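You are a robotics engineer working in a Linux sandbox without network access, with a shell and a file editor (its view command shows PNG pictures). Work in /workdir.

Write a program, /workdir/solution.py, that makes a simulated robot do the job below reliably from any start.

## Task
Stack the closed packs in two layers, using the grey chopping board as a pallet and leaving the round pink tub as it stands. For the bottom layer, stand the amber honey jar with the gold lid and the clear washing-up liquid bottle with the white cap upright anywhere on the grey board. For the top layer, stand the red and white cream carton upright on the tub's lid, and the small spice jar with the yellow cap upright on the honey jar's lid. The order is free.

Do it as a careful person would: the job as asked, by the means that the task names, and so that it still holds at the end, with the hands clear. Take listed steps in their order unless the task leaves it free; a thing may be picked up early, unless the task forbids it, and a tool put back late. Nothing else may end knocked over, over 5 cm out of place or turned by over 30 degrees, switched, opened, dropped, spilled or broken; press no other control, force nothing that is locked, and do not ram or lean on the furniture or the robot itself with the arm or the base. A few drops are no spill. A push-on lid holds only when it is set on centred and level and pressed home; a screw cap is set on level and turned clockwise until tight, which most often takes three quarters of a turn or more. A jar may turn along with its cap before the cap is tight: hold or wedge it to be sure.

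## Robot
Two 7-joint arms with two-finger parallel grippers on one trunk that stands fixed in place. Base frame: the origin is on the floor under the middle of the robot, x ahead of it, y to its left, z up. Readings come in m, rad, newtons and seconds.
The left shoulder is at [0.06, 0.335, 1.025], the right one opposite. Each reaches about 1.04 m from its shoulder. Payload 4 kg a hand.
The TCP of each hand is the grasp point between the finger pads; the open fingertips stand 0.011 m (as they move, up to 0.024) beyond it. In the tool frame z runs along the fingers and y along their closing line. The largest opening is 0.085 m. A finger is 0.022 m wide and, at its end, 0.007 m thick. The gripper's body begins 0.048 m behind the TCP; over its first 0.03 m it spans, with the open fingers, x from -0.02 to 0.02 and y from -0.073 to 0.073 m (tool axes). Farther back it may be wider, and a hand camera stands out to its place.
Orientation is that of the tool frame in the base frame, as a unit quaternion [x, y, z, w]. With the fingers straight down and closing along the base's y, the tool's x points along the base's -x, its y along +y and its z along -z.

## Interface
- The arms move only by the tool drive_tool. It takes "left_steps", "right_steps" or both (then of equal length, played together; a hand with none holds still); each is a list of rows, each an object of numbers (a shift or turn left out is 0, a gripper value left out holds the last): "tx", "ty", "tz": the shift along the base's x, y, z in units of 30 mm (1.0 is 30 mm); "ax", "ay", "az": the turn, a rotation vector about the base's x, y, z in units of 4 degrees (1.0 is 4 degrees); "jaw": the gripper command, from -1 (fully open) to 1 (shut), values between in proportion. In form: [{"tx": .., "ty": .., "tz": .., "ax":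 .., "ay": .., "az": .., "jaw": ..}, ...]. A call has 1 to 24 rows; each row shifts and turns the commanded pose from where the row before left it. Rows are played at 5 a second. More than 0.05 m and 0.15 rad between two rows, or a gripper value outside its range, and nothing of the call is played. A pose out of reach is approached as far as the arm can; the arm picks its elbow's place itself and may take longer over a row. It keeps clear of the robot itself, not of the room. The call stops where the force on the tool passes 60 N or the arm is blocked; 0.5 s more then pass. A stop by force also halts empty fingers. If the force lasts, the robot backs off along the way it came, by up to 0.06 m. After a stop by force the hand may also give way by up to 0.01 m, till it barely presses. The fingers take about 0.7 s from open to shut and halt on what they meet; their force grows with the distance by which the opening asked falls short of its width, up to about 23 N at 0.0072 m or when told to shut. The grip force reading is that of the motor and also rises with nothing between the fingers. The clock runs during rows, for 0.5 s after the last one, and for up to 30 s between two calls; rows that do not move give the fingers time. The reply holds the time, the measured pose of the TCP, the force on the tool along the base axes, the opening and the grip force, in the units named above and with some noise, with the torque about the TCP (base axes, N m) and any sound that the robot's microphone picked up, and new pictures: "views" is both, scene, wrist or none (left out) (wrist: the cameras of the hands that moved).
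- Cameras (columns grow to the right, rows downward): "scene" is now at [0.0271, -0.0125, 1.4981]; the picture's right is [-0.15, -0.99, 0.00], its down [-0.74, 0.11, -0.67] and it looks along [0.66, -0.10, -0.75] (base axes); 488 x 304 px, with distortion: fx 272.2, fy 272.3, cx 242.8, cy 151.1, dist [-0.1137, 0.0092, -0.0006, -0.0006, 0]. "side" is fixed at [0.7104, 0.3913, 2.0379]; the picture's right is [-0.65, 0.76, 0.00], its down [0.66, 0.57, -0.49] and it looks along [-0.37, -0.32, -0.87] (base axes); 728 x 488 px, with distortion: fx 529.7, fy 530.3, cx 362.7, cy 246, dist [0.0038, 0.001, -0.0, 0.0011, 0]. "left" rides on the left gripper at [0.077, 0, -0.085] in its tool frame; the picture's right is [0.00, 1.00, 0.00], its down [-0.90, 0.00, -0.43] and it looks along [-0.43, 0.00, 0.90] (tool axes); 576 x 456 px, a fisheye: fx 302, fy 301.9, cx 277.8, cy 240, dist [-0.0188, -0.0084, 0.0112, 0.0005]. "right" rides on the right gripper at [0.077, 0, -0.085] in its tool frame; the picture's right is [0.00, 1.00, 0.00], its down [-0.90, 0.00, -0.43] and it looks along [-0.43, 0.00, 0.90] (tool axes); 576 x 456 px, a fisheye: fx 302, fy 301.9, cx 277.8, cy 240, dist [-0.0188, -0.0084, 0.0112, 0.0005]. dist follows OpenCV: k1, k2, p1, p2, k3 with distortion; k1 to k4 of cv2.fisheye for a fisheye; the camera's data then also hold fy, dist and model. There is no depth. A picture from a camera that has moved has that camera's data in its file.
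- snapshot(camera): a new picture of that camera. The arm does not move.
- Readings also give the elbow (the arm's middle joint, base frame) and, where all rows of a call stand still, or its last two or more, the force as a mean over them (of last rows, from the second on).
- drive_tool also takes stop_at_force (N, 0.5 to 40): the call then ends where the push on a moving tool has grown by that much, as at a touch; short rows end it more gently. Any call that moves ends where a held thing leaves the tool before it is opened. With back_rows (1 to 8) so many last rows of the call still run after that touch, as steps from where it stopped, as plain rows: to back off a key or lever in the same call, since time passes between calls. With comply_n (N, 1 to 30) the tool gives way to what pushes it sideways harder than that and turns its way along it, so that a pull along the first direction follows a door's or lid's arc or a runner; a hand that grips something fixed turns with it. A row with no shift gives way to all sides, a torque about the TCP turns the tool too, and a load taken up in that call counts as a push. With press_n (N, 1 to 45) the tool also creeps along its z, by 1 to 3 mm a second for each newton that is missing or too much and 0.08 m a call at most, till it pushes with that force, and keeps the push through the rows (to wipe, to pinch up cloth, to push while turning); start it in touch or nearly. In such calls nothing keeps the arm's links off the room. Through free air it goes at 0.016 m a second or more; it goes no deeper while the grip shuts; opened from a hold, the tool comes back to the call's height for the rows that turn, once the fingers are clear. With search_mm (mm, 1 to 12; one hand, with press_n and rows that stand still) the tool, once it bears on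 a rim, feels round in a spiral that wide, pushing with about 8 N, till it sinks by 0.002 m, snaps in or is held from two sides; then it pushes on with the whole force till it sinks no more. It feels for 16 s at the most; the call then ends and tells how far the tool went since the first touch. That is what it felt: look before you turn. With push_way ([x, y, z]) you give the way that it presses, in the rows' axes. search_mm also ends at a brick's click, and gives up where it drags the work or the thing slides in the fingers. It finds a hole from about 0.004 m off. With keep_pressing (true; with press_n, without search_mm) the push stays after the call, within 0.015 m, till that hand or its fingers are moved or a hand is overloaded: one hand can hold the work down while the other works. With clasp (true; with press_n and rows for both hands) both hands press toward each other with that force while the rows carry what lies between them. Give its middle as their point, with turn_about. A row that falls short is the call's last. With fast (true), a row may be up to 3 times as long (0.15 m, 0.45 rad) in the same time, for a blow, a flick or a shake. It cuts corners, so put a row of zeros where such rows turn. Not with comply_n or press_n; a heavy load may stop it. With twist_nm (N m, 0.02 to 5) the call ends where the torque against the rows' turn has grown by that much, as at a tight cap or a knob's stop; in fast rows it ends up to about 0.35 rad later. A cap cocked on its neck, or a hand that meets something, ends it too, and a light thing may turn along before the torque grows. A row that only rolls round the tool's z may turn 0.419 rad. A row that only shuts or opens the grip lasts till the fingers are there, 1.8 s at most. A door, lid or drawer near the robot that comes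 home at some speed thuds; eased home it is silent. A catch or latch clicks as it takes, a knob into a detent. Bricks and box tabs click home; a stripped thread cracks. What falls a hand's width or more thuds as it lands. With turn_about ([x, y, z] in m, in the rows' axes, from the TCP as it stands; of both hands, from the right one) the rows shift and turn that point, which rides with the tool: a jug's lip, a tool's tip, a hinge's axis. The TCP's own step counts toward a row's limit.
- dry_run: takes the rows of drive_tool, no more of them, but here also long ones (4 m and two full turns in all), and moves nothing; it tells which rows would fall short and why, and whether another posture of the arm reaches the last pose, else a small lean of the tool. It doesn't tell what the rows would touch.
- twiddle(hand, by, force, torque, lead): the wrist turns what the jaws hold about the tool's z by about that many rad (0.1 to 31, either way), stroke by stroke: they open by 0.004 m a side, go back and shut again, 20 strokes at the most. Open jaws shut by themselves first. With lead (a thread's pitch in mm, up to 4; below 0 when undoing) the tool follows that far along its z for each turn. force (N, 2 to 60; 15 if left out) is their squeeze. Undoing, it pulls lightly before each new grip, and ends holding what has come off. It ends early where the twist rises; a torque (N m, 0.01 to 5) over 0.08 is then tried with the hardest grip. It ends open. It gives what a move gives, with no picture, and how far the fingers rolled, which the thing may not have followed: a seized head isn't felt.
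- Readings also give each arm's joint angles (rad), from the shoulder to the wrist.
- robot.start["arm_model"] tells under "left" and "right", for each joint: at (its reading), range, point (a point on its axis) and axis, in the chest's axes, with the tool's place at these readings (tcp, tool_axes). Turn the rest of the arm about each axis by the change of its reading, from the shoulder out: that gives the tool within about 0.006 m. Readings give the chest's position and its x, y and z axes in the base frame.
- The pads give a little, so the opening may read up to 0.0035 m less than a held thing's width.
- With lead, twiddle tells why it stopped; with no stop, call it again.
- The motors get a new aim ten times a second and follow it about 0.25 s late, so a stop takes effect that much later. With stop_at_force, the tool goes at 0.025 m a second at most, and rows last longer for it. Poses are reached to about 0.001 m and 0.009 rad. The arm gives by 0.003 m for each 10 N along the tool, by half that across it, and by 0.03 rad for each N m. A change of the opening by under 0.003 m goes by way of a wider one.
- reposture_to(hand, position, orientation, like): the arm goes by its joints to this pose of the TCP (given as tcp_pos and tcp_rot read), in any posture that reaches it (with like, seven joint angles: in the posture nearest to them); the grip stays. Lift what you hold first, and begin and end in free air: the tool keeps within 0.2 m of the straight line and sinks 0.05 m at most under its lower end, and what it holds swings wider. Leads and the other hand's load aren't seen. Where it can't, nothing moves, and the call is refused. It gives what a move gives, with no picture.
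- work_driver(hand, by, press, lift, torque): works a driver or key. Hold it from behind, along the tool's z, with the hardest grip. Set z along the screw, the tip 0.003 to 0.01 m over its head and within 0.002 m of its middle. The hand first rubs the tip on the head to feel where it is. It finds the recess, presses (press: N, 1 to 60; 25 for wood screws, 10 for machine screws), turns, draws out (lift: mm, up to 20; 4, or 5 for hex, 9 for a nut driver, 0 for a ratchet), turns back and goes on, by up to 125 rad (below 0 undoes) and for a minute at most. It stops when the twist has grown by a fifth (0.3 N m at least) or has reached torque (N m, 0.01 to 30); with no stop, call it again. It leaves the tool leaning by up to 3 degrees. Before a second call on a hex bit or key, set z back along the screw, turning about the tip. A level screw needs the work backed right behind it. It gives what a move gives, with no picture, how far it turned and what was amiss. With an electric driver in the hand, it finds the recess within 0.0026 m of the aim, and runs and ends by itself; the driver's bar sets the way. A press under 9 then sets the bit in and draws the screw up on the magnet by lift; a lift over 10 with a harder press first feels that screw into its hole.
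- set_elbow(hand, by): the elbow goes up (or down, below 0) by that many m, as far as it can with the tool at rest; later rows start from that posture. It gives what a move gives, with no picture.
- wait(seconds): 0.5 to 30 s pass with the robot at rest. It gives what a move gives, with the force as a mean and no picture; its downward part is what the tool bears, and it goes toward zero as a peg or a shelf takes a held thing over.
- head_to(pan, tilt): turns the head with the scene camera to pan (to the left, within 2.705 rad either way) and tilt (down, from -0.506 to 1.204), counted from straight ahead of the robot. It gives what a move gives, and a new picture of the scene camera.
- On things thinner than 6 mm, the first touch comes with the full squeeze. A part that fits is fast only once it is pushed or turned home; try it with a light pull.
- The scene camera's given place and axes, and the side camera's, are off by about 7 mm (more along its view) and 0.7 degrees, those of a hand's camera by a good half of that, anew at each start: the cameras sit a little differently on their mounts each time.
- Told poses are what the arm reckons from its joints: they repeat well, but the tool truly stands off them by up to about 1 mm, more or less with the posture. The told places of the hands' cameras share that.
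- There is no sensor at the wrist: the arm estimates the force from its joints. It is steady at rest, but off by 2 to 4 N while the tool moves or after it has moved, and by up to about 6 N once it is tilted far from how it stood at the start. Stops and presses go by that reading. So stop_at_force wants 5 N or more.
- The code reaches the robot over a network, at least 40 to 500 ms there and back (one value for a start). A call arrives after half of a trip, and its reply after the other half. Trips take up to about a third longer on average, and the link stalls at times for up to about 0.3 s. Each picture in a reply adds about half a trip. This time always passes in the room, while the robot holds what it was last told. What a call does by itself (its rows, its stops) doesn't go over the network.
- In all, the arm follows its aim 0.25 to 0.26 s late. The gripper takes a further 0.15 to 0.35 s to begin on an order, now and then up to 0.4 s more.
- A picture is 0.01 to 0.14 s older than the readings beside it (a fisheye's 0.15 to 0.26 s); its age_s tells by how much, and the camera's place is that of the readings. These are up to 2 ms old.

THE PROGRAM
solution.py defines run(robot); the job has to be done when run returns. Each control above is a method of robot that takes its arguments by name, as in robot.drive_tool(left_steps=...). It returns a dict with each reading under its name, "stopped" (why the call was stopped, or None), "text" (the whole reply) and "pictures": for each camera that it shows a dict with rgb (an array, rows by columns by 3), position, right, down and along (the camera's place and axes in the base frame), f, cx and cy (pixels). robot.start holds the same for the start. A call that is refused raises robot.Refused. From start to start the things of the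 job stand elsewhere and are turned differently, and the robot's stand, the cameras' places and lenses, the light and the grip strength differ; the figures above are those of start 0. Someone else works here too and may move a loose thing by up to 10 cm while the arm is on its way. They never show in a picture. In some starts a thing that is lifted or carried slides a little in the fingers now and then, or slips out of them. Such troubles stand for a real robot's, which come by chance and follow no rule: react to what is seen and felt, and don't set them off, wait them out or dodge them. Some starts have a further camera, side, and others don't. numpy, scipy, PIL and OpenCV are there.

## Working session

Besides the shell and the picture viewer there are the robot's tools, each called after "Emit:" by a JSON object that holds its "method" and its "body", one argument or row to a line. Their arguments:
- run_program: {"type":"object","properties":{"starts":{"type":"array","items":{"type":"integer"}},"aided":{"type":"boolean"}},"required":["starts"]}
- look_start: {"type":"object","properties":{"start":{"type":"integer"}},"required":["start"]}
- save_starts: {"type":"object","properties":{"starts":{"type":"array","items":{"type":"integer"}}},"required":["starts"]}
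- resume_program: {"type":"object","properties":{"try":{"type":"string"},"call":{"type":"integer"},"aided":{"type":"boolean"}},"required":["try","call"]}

Start 0 reads:
time_s: 0.0
left_tcp_pos: [0.331, 0.5521, 1.2398]
left_tcp_rot: [-0.001, 1.0, 0.0, 0.0]
left_ft_force: [0.0, 0.0, 0.0]
left_wrist_torque: [0.0, 0.0, 0.0]
left_gripper_width: 0.0851
left_gripper_force: 0.2
left_joint angles: [-0.087, 0.141, 0.766, 1.112, -0.105, 1.925, -2.33]
left_elbow: [0.123, 0.343, 1.4411]
right_tcp_pos: [0.3343, -0.1719, 1.215]
right_tcp_rot: [0.0, 1.0, 0.0, 0.0]
right_ft_force: [0.0, 0.0, 0.0]
right_wrist_torque: [0.0, 0.0, 0.0]
right_gripper_width: 0.0851
right_gripper_force: 0.0
right_joint angles: [0.517, 0.03, -0.002, 1.286, 0.0, 1.826, 2.623]
right_elbow: [0.0739, -0.3279, 1.4449]
chest position: [0.0001, -0.0, 1.0249]
chest axes: [[1.0, -0.0002, 0.0], [0.0002, 1.0, 0.0], [0.0, 0.0, 1.0]]
head pan, tilt: [-0.15, 0.843]
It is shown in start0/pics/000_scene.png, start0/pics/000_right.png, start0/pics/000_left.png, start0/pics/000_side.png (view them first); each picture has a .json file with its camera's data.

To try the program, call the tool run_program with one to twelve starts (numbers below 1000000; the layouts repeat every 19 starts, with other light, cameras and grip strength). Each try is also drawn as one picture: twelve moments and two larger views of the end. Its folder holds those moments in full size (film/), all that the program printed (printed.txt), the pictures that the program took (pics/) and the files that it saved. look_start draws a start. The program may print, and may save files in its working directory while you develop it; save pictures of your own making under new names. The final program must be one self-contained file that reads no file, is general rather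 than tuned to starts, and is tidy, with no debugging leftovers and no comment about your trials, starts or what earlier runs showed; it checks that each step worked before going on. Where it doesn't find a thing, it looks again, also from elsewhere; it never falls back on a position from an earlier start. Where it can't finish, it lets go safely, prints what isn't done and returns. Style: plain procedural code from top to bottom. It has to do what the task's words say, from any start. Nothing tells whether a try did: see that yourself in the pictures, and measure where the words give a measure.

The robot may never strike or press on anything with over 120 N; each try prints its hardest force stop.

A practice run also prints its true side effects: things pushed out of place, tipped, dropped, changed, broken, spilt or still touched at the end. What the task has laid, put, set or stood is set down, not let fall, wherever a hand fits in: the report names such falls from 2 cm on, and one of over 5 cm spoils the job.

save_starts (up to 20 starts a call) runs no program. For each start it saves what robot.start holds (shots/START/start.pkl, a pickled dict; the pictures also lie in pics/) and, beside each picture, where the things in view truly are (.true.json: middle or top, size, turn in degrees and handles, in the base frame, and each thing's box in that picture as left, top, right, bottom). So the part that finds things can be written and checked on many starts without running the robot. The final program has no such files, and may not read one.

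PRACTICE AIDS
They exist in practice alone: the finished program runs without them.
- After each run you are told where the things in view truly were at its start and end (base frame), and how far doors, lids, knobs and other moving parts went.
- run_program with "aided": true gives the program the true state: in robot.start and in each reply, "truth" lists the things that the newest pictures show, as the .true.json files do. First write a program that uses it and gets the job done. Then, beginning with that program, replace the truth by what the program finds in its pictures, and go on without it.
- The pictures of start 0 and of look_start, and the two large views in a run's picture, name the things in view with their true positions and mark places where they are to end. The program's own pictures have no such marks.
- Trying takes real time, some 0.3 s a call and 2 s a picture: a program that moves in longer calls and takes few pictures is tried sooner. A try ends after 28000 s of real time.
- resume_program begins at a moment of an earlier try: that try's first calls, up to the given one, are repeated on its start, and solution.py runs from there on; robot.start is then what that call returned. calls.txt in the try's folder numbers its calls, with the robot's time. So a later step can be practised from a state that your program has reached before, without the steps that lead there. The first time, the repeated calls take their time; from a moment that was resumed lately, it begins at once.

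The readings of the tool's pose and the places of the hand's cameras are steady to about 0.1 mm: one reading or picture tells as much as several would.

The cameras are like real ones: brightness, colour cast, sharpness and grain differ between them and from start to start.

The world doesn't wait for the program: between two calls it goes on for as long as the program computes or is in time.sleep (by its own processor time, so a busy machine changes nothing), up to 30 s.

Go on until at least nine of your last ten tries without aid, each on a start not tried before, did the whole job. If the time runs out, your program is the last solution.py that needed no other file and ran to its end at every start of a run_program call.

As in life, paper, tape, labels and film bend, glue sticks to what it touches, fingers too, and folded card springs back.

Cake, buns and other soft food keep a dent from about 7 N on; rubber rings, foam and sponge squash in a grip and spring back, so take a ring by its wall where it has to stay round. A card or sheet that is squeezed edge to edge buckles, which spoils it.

```bash
cd /workdir; ls -laR . | head -50; cat start0/pics/*.json; nproc; free -g; python3 -c "import cv2, scipy, numpy; print(cv2.__version__, scipy.__version__, numpy.__version__)"; pip list 2>/dev/null
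```

```text
.:
total 16
drwxr-xr-x  4 agent agent 4096 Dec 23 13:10 .
drwxr-xr-x 22 root  root  4096 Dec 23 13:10 ..
drwxr-xr-x  2 agent agent 4096 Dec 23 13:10 pics
drwxr-xr-x  3 agent agent 4096 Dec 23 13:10 start0

./pics:
total 8
drwxr-xr-x 2 agent agent 4096 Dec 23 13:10 .
drwxr-xr-x 4 agent agent 4096 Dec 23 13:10 ..

./start0:
total 12
drwxr-xr-x 3 agent agent 4096 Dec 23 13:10 .
drwxr-xr-x 4 agent agent 4096 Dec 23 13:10 ..
drwxr-xr-x 2 agent agent 4096 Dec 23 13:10 pics

./start0/pics:
total 1520
drwxr-xr-x 2 agent agent   4096 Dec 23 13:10 .
drwxr-xr-x 3 agent agent   4096 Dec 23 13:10 ..
-rw-r--r-- 1 agent agent    272 Jan  1  1970 000_left.json
-rw-r--r-- 1 agent agent 328479 Jan  1  1970 000_left.png
-rw-r--r-- 1 agent agent    272 Jan  1  1970 000_right.json
-rw-r--r-- 1 agent agent 372752 Jan  1  1970 000_right.png
-rw-r--r-- 1 agent agent    278 Jan  1  1970 000_scene.json
-rw-r--r-- 1 agent agent 250728 Jan  1  1970 000_scene.png
-rw-r--r-- 1 agent agent    271 Jan  1  1970 000_side.json
-rw-r--r-- 1 agent agent 567713 Jan  1  1970 000_side.png
{"position": [0.2539, 0.5518, 1.3252], "right": [-0.0013, 1.0, 0.0014], "down": [0.9028, 0.0006, 0.4299], "along": [0.4299, 0.0019, -0.9028], "f": 302.0, "cx": 277.8, "cy": 240.0, "fy": 301.9, "dist": [-0.0188, -0.0084, 0.0112, 0.0005], "model": "fisheye", "age_s": 0.196}{"position": [0.2563, -0.1725, 1.2997], "right": [-0.0001, 1.0, 0.0008], "down": [0.903, -0.0002, 0.4296], "along": [0.4296, 0.0008, -0.903], "f": 302.0, "cx": 277.8, "cy": 240.0, "fy": 301.9, "dist": [-0.0188, -0.0084, 0.0112, 0.0005], "model": "fisheye", "age_s": 0.193}{"position": [0.0271, -0.0125, 1.4981], "right": [-0.1494, -0.9888, 0.0], "down": [-0.738, 0.1115, -0.6655], "along": [0.658, -0.0994, -0.7464], "f": 272.2, "cx": 242.8, "cy": 151.1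, "fy": 272.3, "dist": [-0.1137, 0.0092, -0.0006, -0.0006, 0], "model": "radial", "age_s": 0.025}{"position": [0.7104, 0.3913, 2.0379], "right": [-0.6522, 0.7581, 0.0], "down": [0.662, 0.5695, -0.4872], "along": [-0.3694, -0.3178, -0.8733], "f": 529.7, "cx": 362.7, "cy": 246.0, "fy": 530.3, "dist": [0.0038, 0.001, -0.0, 0.0011, 0], "model": "radial", "age_s": 0.025}2
               total        used        free      shared  buff/cache   available
Mem:               3           0           3           0           0           3
Swap:              0           0           0
4.12.0 1.16.1 2.3.5
```

View /workdir/start0/pics/000_scene.png

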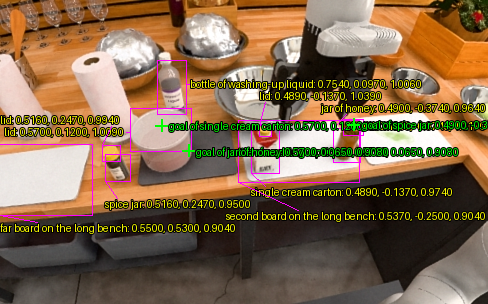

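View /workdir/start0/pics/000_side.png

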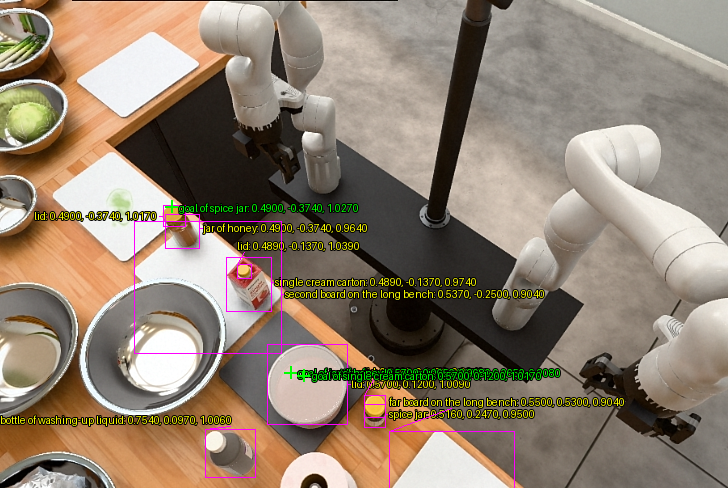

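View /workdir/start0/pics/000_right.png

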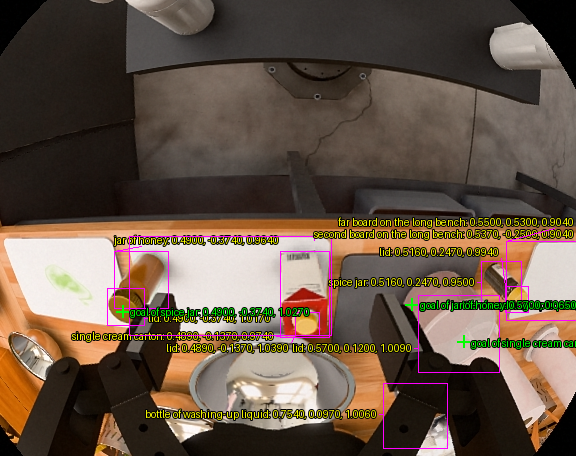

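View /workdir/start0/pics/000_left.png

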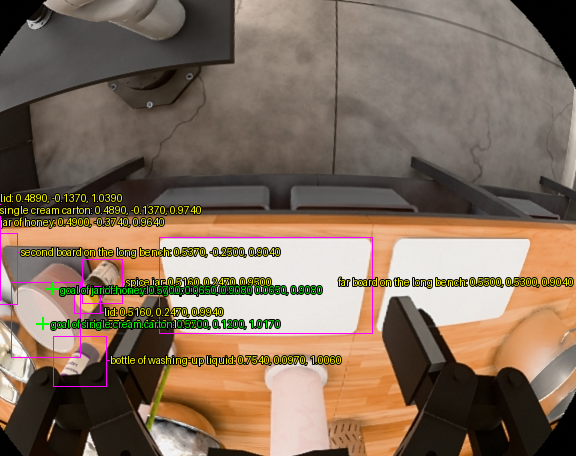

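Emit:
{"method": "save_starts", "body": {
  "starts": [0,1,2,3,4,5,6,7,8,9,10,11,12,13,14,15,16,17,18,19]
}}

```text
shots/0: start.pkl, pics/000_scene.true.json, pics/000_right.true.json, pics/000_left.true.json, pics/000_side.true.json
shots/1: start.pkl, pics/000_scene.true.json, pics/000_right.true.json, pics/000_left.true.json, pics/000_side.true.json
shots/2: start.pkl, pics/000_scene.true.json, pics/000_right.true.json, pics/000_left.true.json, pics/000_side.true.json
shots/3: start.pkl, pics/000_scene.true.json, pics/000_right.true.json, pics/000_left.true.json, pics/000_side.true.json
shots/4: start.pkl, pics/000_scene.true.json, pics/000_right.true.json, pics/000_left.true.json, pics/000_side.true.json
shots/5: start.pkl, pics/000_scene.true.json, pics/000_right.true.json, pics/000_left.true.json, pics/000_side.true.json
shots/6: start.pkl, pics/000_scene.true.json, pics/000_right.true.json, pics/000_left.true.json, pics/000_side.true.json
shots/7: start.pkl, pics/000_scene.true.json, pics/000_right.true.json, pics/000_left.true.json, pics/000_side.true.json
shots/8: start.pkl, pics/000_scene.true.json, pics/000_right.true.json, pics/000_left.true.json, pics/000_side.true.json
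shots/9: start.pkl, pics/000_scene.true.json, pics/000_right.true.json, pics/000_left.true.json, pics/000_side.true.json
shots/10: start.pkl, pics/000_scene.true.json, pics/000_right.true.json, pics/000_left.true.json, pics/000_side.true.json
shots/11: start.pkl, pics/000_scene.true.json, pics/000_right.true.json, pics/000_left.true.json, pics/000_side.true.json
shots/12: start.pkl, pics/000_scene.true.json, pics/000_right.true.json, pics/000_left.true.json, pics/000_side.true.json
shots/13: start.pkl, pics/000_scene.true.json, pics/000_right.true.json, pics/000_left.true.json, pics/000_side.true.json
shots/14: start.pkl, pics/000_scene.true.json, pics/000_right.true.json, pics/000_left.true.json, pics/000_side.true.json
shots/15: start.pkl, pics/000_scene.true.json, pics/000_right.true.json, pics/000_left.true.json, pics/000_side.true.json
shots/16: start.pkl, pics/000_scene.true.json, pics/000_right.true.json, pics/000_left.true.json, pics/000_side.true.json
shots/17: start.pkl, pics/000_scene.true.json, pics/000_right.true.json, pics/000_left.true.json, pics/000_side.true.json
shots/18: start.pkl, pics/000_scene.true.json, pics/000_right.true.json, pics/000_left.true.json, pics/000_side.true.json
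shots/19: start.pkl, pics/000_scene.true.json, pics/000_right.true.json, pics/000_left.true.json, pics/000_side.true.json
```

```bash
cd /workdir; ls shots/0 shots/0/pics; cat shots/0/pics/000_side.true.json; echo; cat shots/0/pics/000_scene.true.json; python3 -c "
import pickle
d=pickle.load(open('shots/0/start.pkl','rb'))
for k,v in d.items():
    if k=='pictures':
        for c,p in v.items(): print(c,{kk:(vv if kk!='rgb' else (vv.shape,vv.dtype)) for kk,vv in p.items()})
    else: print(k,':',v)
"; python3 --version; python3 -c "
import pkgutil; print([m.name for m in pkgutil.iter_modules() if 'site-packages' in str(getattr(m.module_finder,'path','')) or 'dist-packages' in str(getattr(m.module_finder,'path',''))])"; which gcc g++ cc
```

```text
shots/0:
pics
start.pkl

shots/0/pics:
000_left.json
000_left.png
000_left.true.json
000_right.json
000_right.png
000_right.true.json
000_scene.json
000_scene.png
000_scene.true.json
000_side.json
000_side.png
000_side.true.json
{"time_s": 0.0, "things": [{"name": "bottle of washing-up liquid", "centre": [0.754, 0.097, 1.006], "size": [0.062, 0.062, 0.213], "yaw": -83.0, "tilt": 0, "foot_top_z": [0.9, 1.113], "box": [205, 429, 255, 477]}, {"name": "grey chopping board", "top": [0.57, 0.065, 0.908], "size": [0.23, 0.16], "yaw": -90.0}, {"name": "jar of honey", "centre": [0.49, -0.374, 0.964], "size": [0.056, 0.056, 0.113], "yaw": -129.0, "tilt": 0, "foot_top_z": [0.908, 1.021], "box": [165, 214, 199, 248]}, {"name": "single cream carton", "centre": [0.489, -0.137, 0.974], "size": [0.057, 0.057, 0.133], "yaw": 5.0, "tilt": 0, "foot_top_z": [0.908, 1.041], "box": [226, 257, 271, 311]}, {"name": "lid", "centre": [0.57, 0.12, 1.009], "size": [0.156, 0.156, 0.01], "yaw": -90.0, "tilt": 0, "foot_top_z": [1.004, 1.014], "box": [267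, 344, 347, 424]}, {"name": "spice jar", "centre": [0.516, 0.247, 0.95], "size": [0.043, 0.043, 0.1], "yaw": 179.0, "tilt": 0, "foot_top_z": [0.9, 1.0], "box": [364, 404, 385, 427]}, {"name": "lid", "centre": [0.489, -0.137, 1.039], "size": [0.027, 0.027, 0.011], "yaw": 5.0, "tilt": 0, "foot_top_z": [1.033, 1.044], "box": [237, 264, 251, 278]}, {"name": "lid", "centre": [0.49, -0.374, 1.017], "size": [0.047, 0.047, 0.015], "yaw": -129.0, "tilt": 0, "foot_top_z": [1.009, 1.024], "box": [163, 205, 185, 226]}, {"name": "second board on the long bench", "centre": [0.537, -0.25, 0.904], "size": [0.32, 0.195, 0.008], "yaw": -90.0, "tilt": 0, "foot_top_z": [0.9, 0.908], "box": [134, 221, 281, 353]}, {"name": "far board on the long bench", "centre": [0.55, 0.53, 0.904], "size": [0.34, 0.2, 0.008], "yaw": -90.0, "tilt": 0, "foot_top_z": [0.9, 0.908], "box": [389, 431, 514, 492]}, {"name": "lid", "centre": [0.516, 0.247, 0.994], "size": [0.039, 0.039, 0.018], "yaw": 179.0, "tilt": 0, "foot_top_z": [0.985, 1.003], "box": [364, 395, 385, 417]}]}
{"time_s": 0.0, "things": [{"name": "bottle of washing-up liquid", "centre": [0.754, 0.097, 1.006], "size": [0.062, 0.062, 0.213], "yaw": -83.0, "tilt": 0, "foot_top_z": [0.9, 1.113], "box": [157, 60, 186, 114]}, {"name": "grey chopping board", "top": [0.57, 0.065, 0.908], "size": [0.23, 0.16], "yaw": -90.0}, {"name": "jar of honey", "centre": [0.49, -0.374, 0.964], "size": [0.056, 0.056, 0.113], "yaw": -129.0, "tilt": 0, "foot_top_z": [0.908, 1.021], "box": [333, 128, 360, 162]}, {"name": "single cream carton", "centre": [0.489, -0.137, 0.974], "size": [0.057, 0.057, 0.133], "yaw": 5.0, "tilt": 0, "foot_top_z": [0.908, 1.041], "box": [251, 124, 279, 173]}, {"name": "lid", "centre": [0.57, 0.12, 1.009], "size": [0.156, 0.156, 0.01], "yaw": -90.0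, "tilt": 0, "foot_top_z": [1.004, 1.014], "box": [130, 108, 191, 151]}, {"name": "spice jar", "centre": [0.516, 0.247, 0.95], "size": [0.043, 0.043, 0.1], "yaw": 179.0, "tilt": 0, "foot_top_z": [0.9, 1.0], "box": [105, 154, 130, 181]}, {"name": "lid", "centre": [0.489, -0.137, 1.039], "size": [0.027, 0.027, 0.011], "yaw": 5.0, "tilt": 0, "foot_top_z": [1.033, 1.044], "box": [259, 125, 271, 136]}, {"name": "lid", "centre": [0.49, -0.374, 1.017], "size": [0.047, 0.047, 0.015], "yaw": -129.0, "tilt": 0, "foot_top_z": [1.009, 1.024], "box": [343, 119, 363, 135]}, {"name": "second board on the long bench", "centre": [0.537, -0.25, 0.904], "size": [0.32, 0.195, 0.008], "yaw": -90.0, "tilt": 0, "foot_top_z": [0.9, 0.908], "box": [238, 120, 359, 182]}, {"name": "far board on the long bench", "centre": [0.55, 0.53, 0.904], "size": [0.34, 0.2, 0.008], "yaw": -90.0, "tilt": 0, "foot_top_z": [0.9, 0.908], "box": [-17, 144, 92, 215]}, {"name": "lid", "centre": [0.516, 0.247, 0.994], "size": [0.039, 0.039, 0.018], "yaw": 179.0, "tilt": 0, "foot_top_z": [0.985, 1.003], "box": [102, 145, 120, 161]}]}stopped : None
text : time_s: 0.0
left_tcp_pos: [0.331, 0.5521, 1.2398]
left_tcp_rot: [-0.001, 1.0, 0.0, 0.0]
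left_ft_force: [0.0, 0.0, 0.0]
left_wrist_torque: [0.0, 0.0, 0.0]
left_gripper_width: 0.0851
left_gripper_force: 0.2
left_joint angles: [-0.087, 0.141, 0.766, 1.112, -0.105, 1.925, -2.33]
left_elbow: [0.123, 0.343, 1.4411]
right_tcp_pos: [0.3343, -0.1719, 1.215]
right_tcp_rot: [0.0, 1.0, 0.0, 0.0]
right_ft_force: [0.0, 0.0, 0.0]
right_wrist_torque: [0.0, 0.0, 0.0]
right_gripper_width: 0.0851
right_gripper_force: 0.0
right_joint angles: [0.517, 0.03, -0.002, 1.286, 0.0, 1.826, 2.623]
right_elbow: [0.0739, -0.3279, 1.4449]
chest position: [0.0001, -0.0, 1.0249]
chest axes: [[1.0, -0.0002, 0.0], [0.0002, 1.0, 0.0], [0.0, 0.0, 1.0]]
head pan, tilt: [-0.15, 0.843]
time_s : 0.0
left_tcp_pos : [0.331, 0.5521, 1.2398]
left_tcp_rot : [-0.001, 1.0, 0.0, 0.0]
left_ft_force : [0.0, 0.0, 0.0]
left_wrist_torque : [0.0, 0.0, 0.0]
left_gripper_width : 0.0851
left_gripper_force : 0.2
left_joint angles : [-0.087, 0.141, 0.766, 1.112, -0.105, 1.925, -2.33]
left_elbow : [0.123, 0.343, 1.4411]
right_tcp_pos : [0.3343, -0.1719, 1.215]
right_tcp_rot : [0.0, 1.0, 0.0, 0.0]
right_ft_force : [0.0, 0.0, 0.0]
right_wrist_torque : [0.0, 0.0, 0.0]
right_gripper_width : 0.0851
right_gripper_force : 0.0
right_joint angles : [0.517, 0.03, -0.002, 1.286, 0.0, 1.826, 2.623]
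right_elbow : [0.0739, -0.3279, 1.4449]
chest position : [0.0001, -0.0, 1.0249]
chest axes : [[1.0, -0.0002, 0.0], [0.0002, 1.0, 0.0], [0.0, 0.0, 1.0]]
head pan, tilt : [-0.15, 0.843]
scene {'position': array([ 0.0271, -0.0125,  1.4981]), 'right': array([-0.1494, -0.9888,  0.    ]), 'down': array([-0.738 ,  0.1115, -0.6655]), 'along': array([ 0.658 , -0.0994, -0.7464]), 'f': 272.2, 'cx': 242.8, 'cy': 151.1, 'fy': 272.3, 'dist': array([-0.1137,  0.0092, -0.0006, -0.0006,  0.    ]), 'model': 'radial', 'age_s': 0.025, 'rgb': ((304, 488, 3), dtype('uint8'))}
right {'position': array([ 0.2563, -0.1725,  1.2997]), 'right': array([-1.e-04,  1.e+00,  8.e-04]), 'down': array([ 9.030e-01, -2.000e-04,  4.296e-01]), 'along': array([ 4.296e-01,  8.000e-04, -9.030e-01]), 'f': 302.0, 'cx': 277.8, 'cy': 240.0, 'fy': 301.9, 'dist': array([-0.0188, -0.0084,  0.0112,  0.0005]), 'model': 'fisheye', 'age_s': 0.193, 'rgb': ((456, 576, 3), dtype('uint8'))}
left {'position': array([0.2539, 0.5518, 1.3252]), 'right': array([-0.0013,  1.    ,  0.0014]), 'down': array([9.028e-01, 6.000e-04, 4.299e-01]), 'along': array([ 0.4299,  0.0019, -0.9028]), 'f': 302.0, 'cx': 277.8, 'cy': 240.0, 'fy': 301.9, 'dist': array([-0.0188, -0.0084,  0.0112,  0.0005]), 'model': 'fisheye', 'age_s': 0.196, 'rgb': ((456, 576, 3), dtype('uint8'))}
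side {'position': array([0.7104, 0.3913, 2.0379]), 'right': array([-0.6522,  0.7581,  0.    ]), 'down': array([ 0.662 ,  0.5695, -0.4872]), 'along': array([-0.3694, -0.3178, -0.8733]), 'f': 529.7, 'cx': 362.7, 'cy': 246.0, 'fy': 530.3, 'dist': array([ 0.0038,  0.001 , -0.    ,  0.0011,  0.    ]), 'model': 'radial', 'age_s': 0.025, 'rgb': ((488, 728, 3), dtype('uint8'))}
arm_model : {'left': {'at': [-0.08657, 0.14137, 0.76655, 1.11212, -0.10402, 1.92545, -2.33089], 'range': [[-3.05433, 3.05433], [-2.19911, 2.19911], [-3.05433, 3.05433], [0.03491, 2.53073], [-3.05433, 3.05433], [-2.04204, 2.04204], [-3.05433, 3.05433]], 'point': [[0.06, 0.33, -0.1284], [0.0595, 0.3354, 0.0], [0.0885, 0.3443, 0.2083], [0.1228, 0.3426, 0.4159], [0.2621, 0.4802, 0.4877], [0.3306, 0.5522, 0.5245], [0.3307, 0.5521, 0.3571]], 'axis': [[0.0, 0.0, -1.0], [-0.0865, 0.9963, 0.0], [0.1404, 0.0122, 0.99], [-0.7465, 0.6582, 0.0978], [0.6454, 0.6803, 0.3474], [-0.7256, 0.6881, 0.0003], [-0.0001, 0.0003, -1.0]], 'slides': [False, False, False, False, False, False, False], 'tcp': [0.3307, 0.5522, 0.215], 'tool_axes': [[-1.0, -0.0012, 0.0001], [-0.0012, 1.0, 0.0003], [-0.0001, 0.0003, -1.0]]}, 'right': {'at': [0.51697, 0.02985, -0.0014, 1.28648, 0.00017, 1.82544, 2.62358], 'range': [[-3.05433, 3.05433], [-2.19911, 2.19911], [-3.05433, 3.05433], [0.03491, 2.53073], [-3.05433, 3.05433], [-2.04204, 2.04204], [-3.05433, 3.05433]], 'point': [[0.06, -0.33, -0.1284], [0.0627, -0.3347, 0.0], [0.0713, -0.3371, 0.2103], [0.0736, -0.3285, 0.4206], [0.2456, -0.223, 0.473], [0.3346, -0.1721, 0.4997], [0.3345, -0.1719, 0.3322]], 'axis': [[0.0, 0.0, 1.0], [-0.4942, 0.8693, 0.0], [-0.026, -0.0148, -0.9996], [-0.4954, 0.8687, 0.0], [-0.8407, -0.4795, -0.2516], [-0.4954, 0.8687, -0.0001], [0.0002, 0.0002, 1.0]], 'slides': [False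, False, False, False, False, False, False], 'tcp': [0.3345, -0.172, 0.1902], 'tool_axes': [[-1.0, -0.0002, 0.0002], [-0.0002, 1.0, -0.0002], [-0.0002, -0.0002, -1.0]]}}
Python 3.13.15
['OpenGL', 'PIL', 'absl', 'etils', 'fsspec', 'glfw', 'importlib_resources', 'mujoco', 'numpy', 'scipy', 'typing_extensions', 'zipp']which: no gcc in (/usr/local/sbin:/usr/local/bin:/usr/sbin:/usr/bin:/sbin:/bin)
which: no g++ in (/usr/local/sbin:/usr/local/bin:/usr/sbin:/usr/bin:/sbin:/bin)
which: no cc in (/usr/local/sbin:/usr/local/bin:/usr/sbin:/usr/bin:/sbin:/bin)
```

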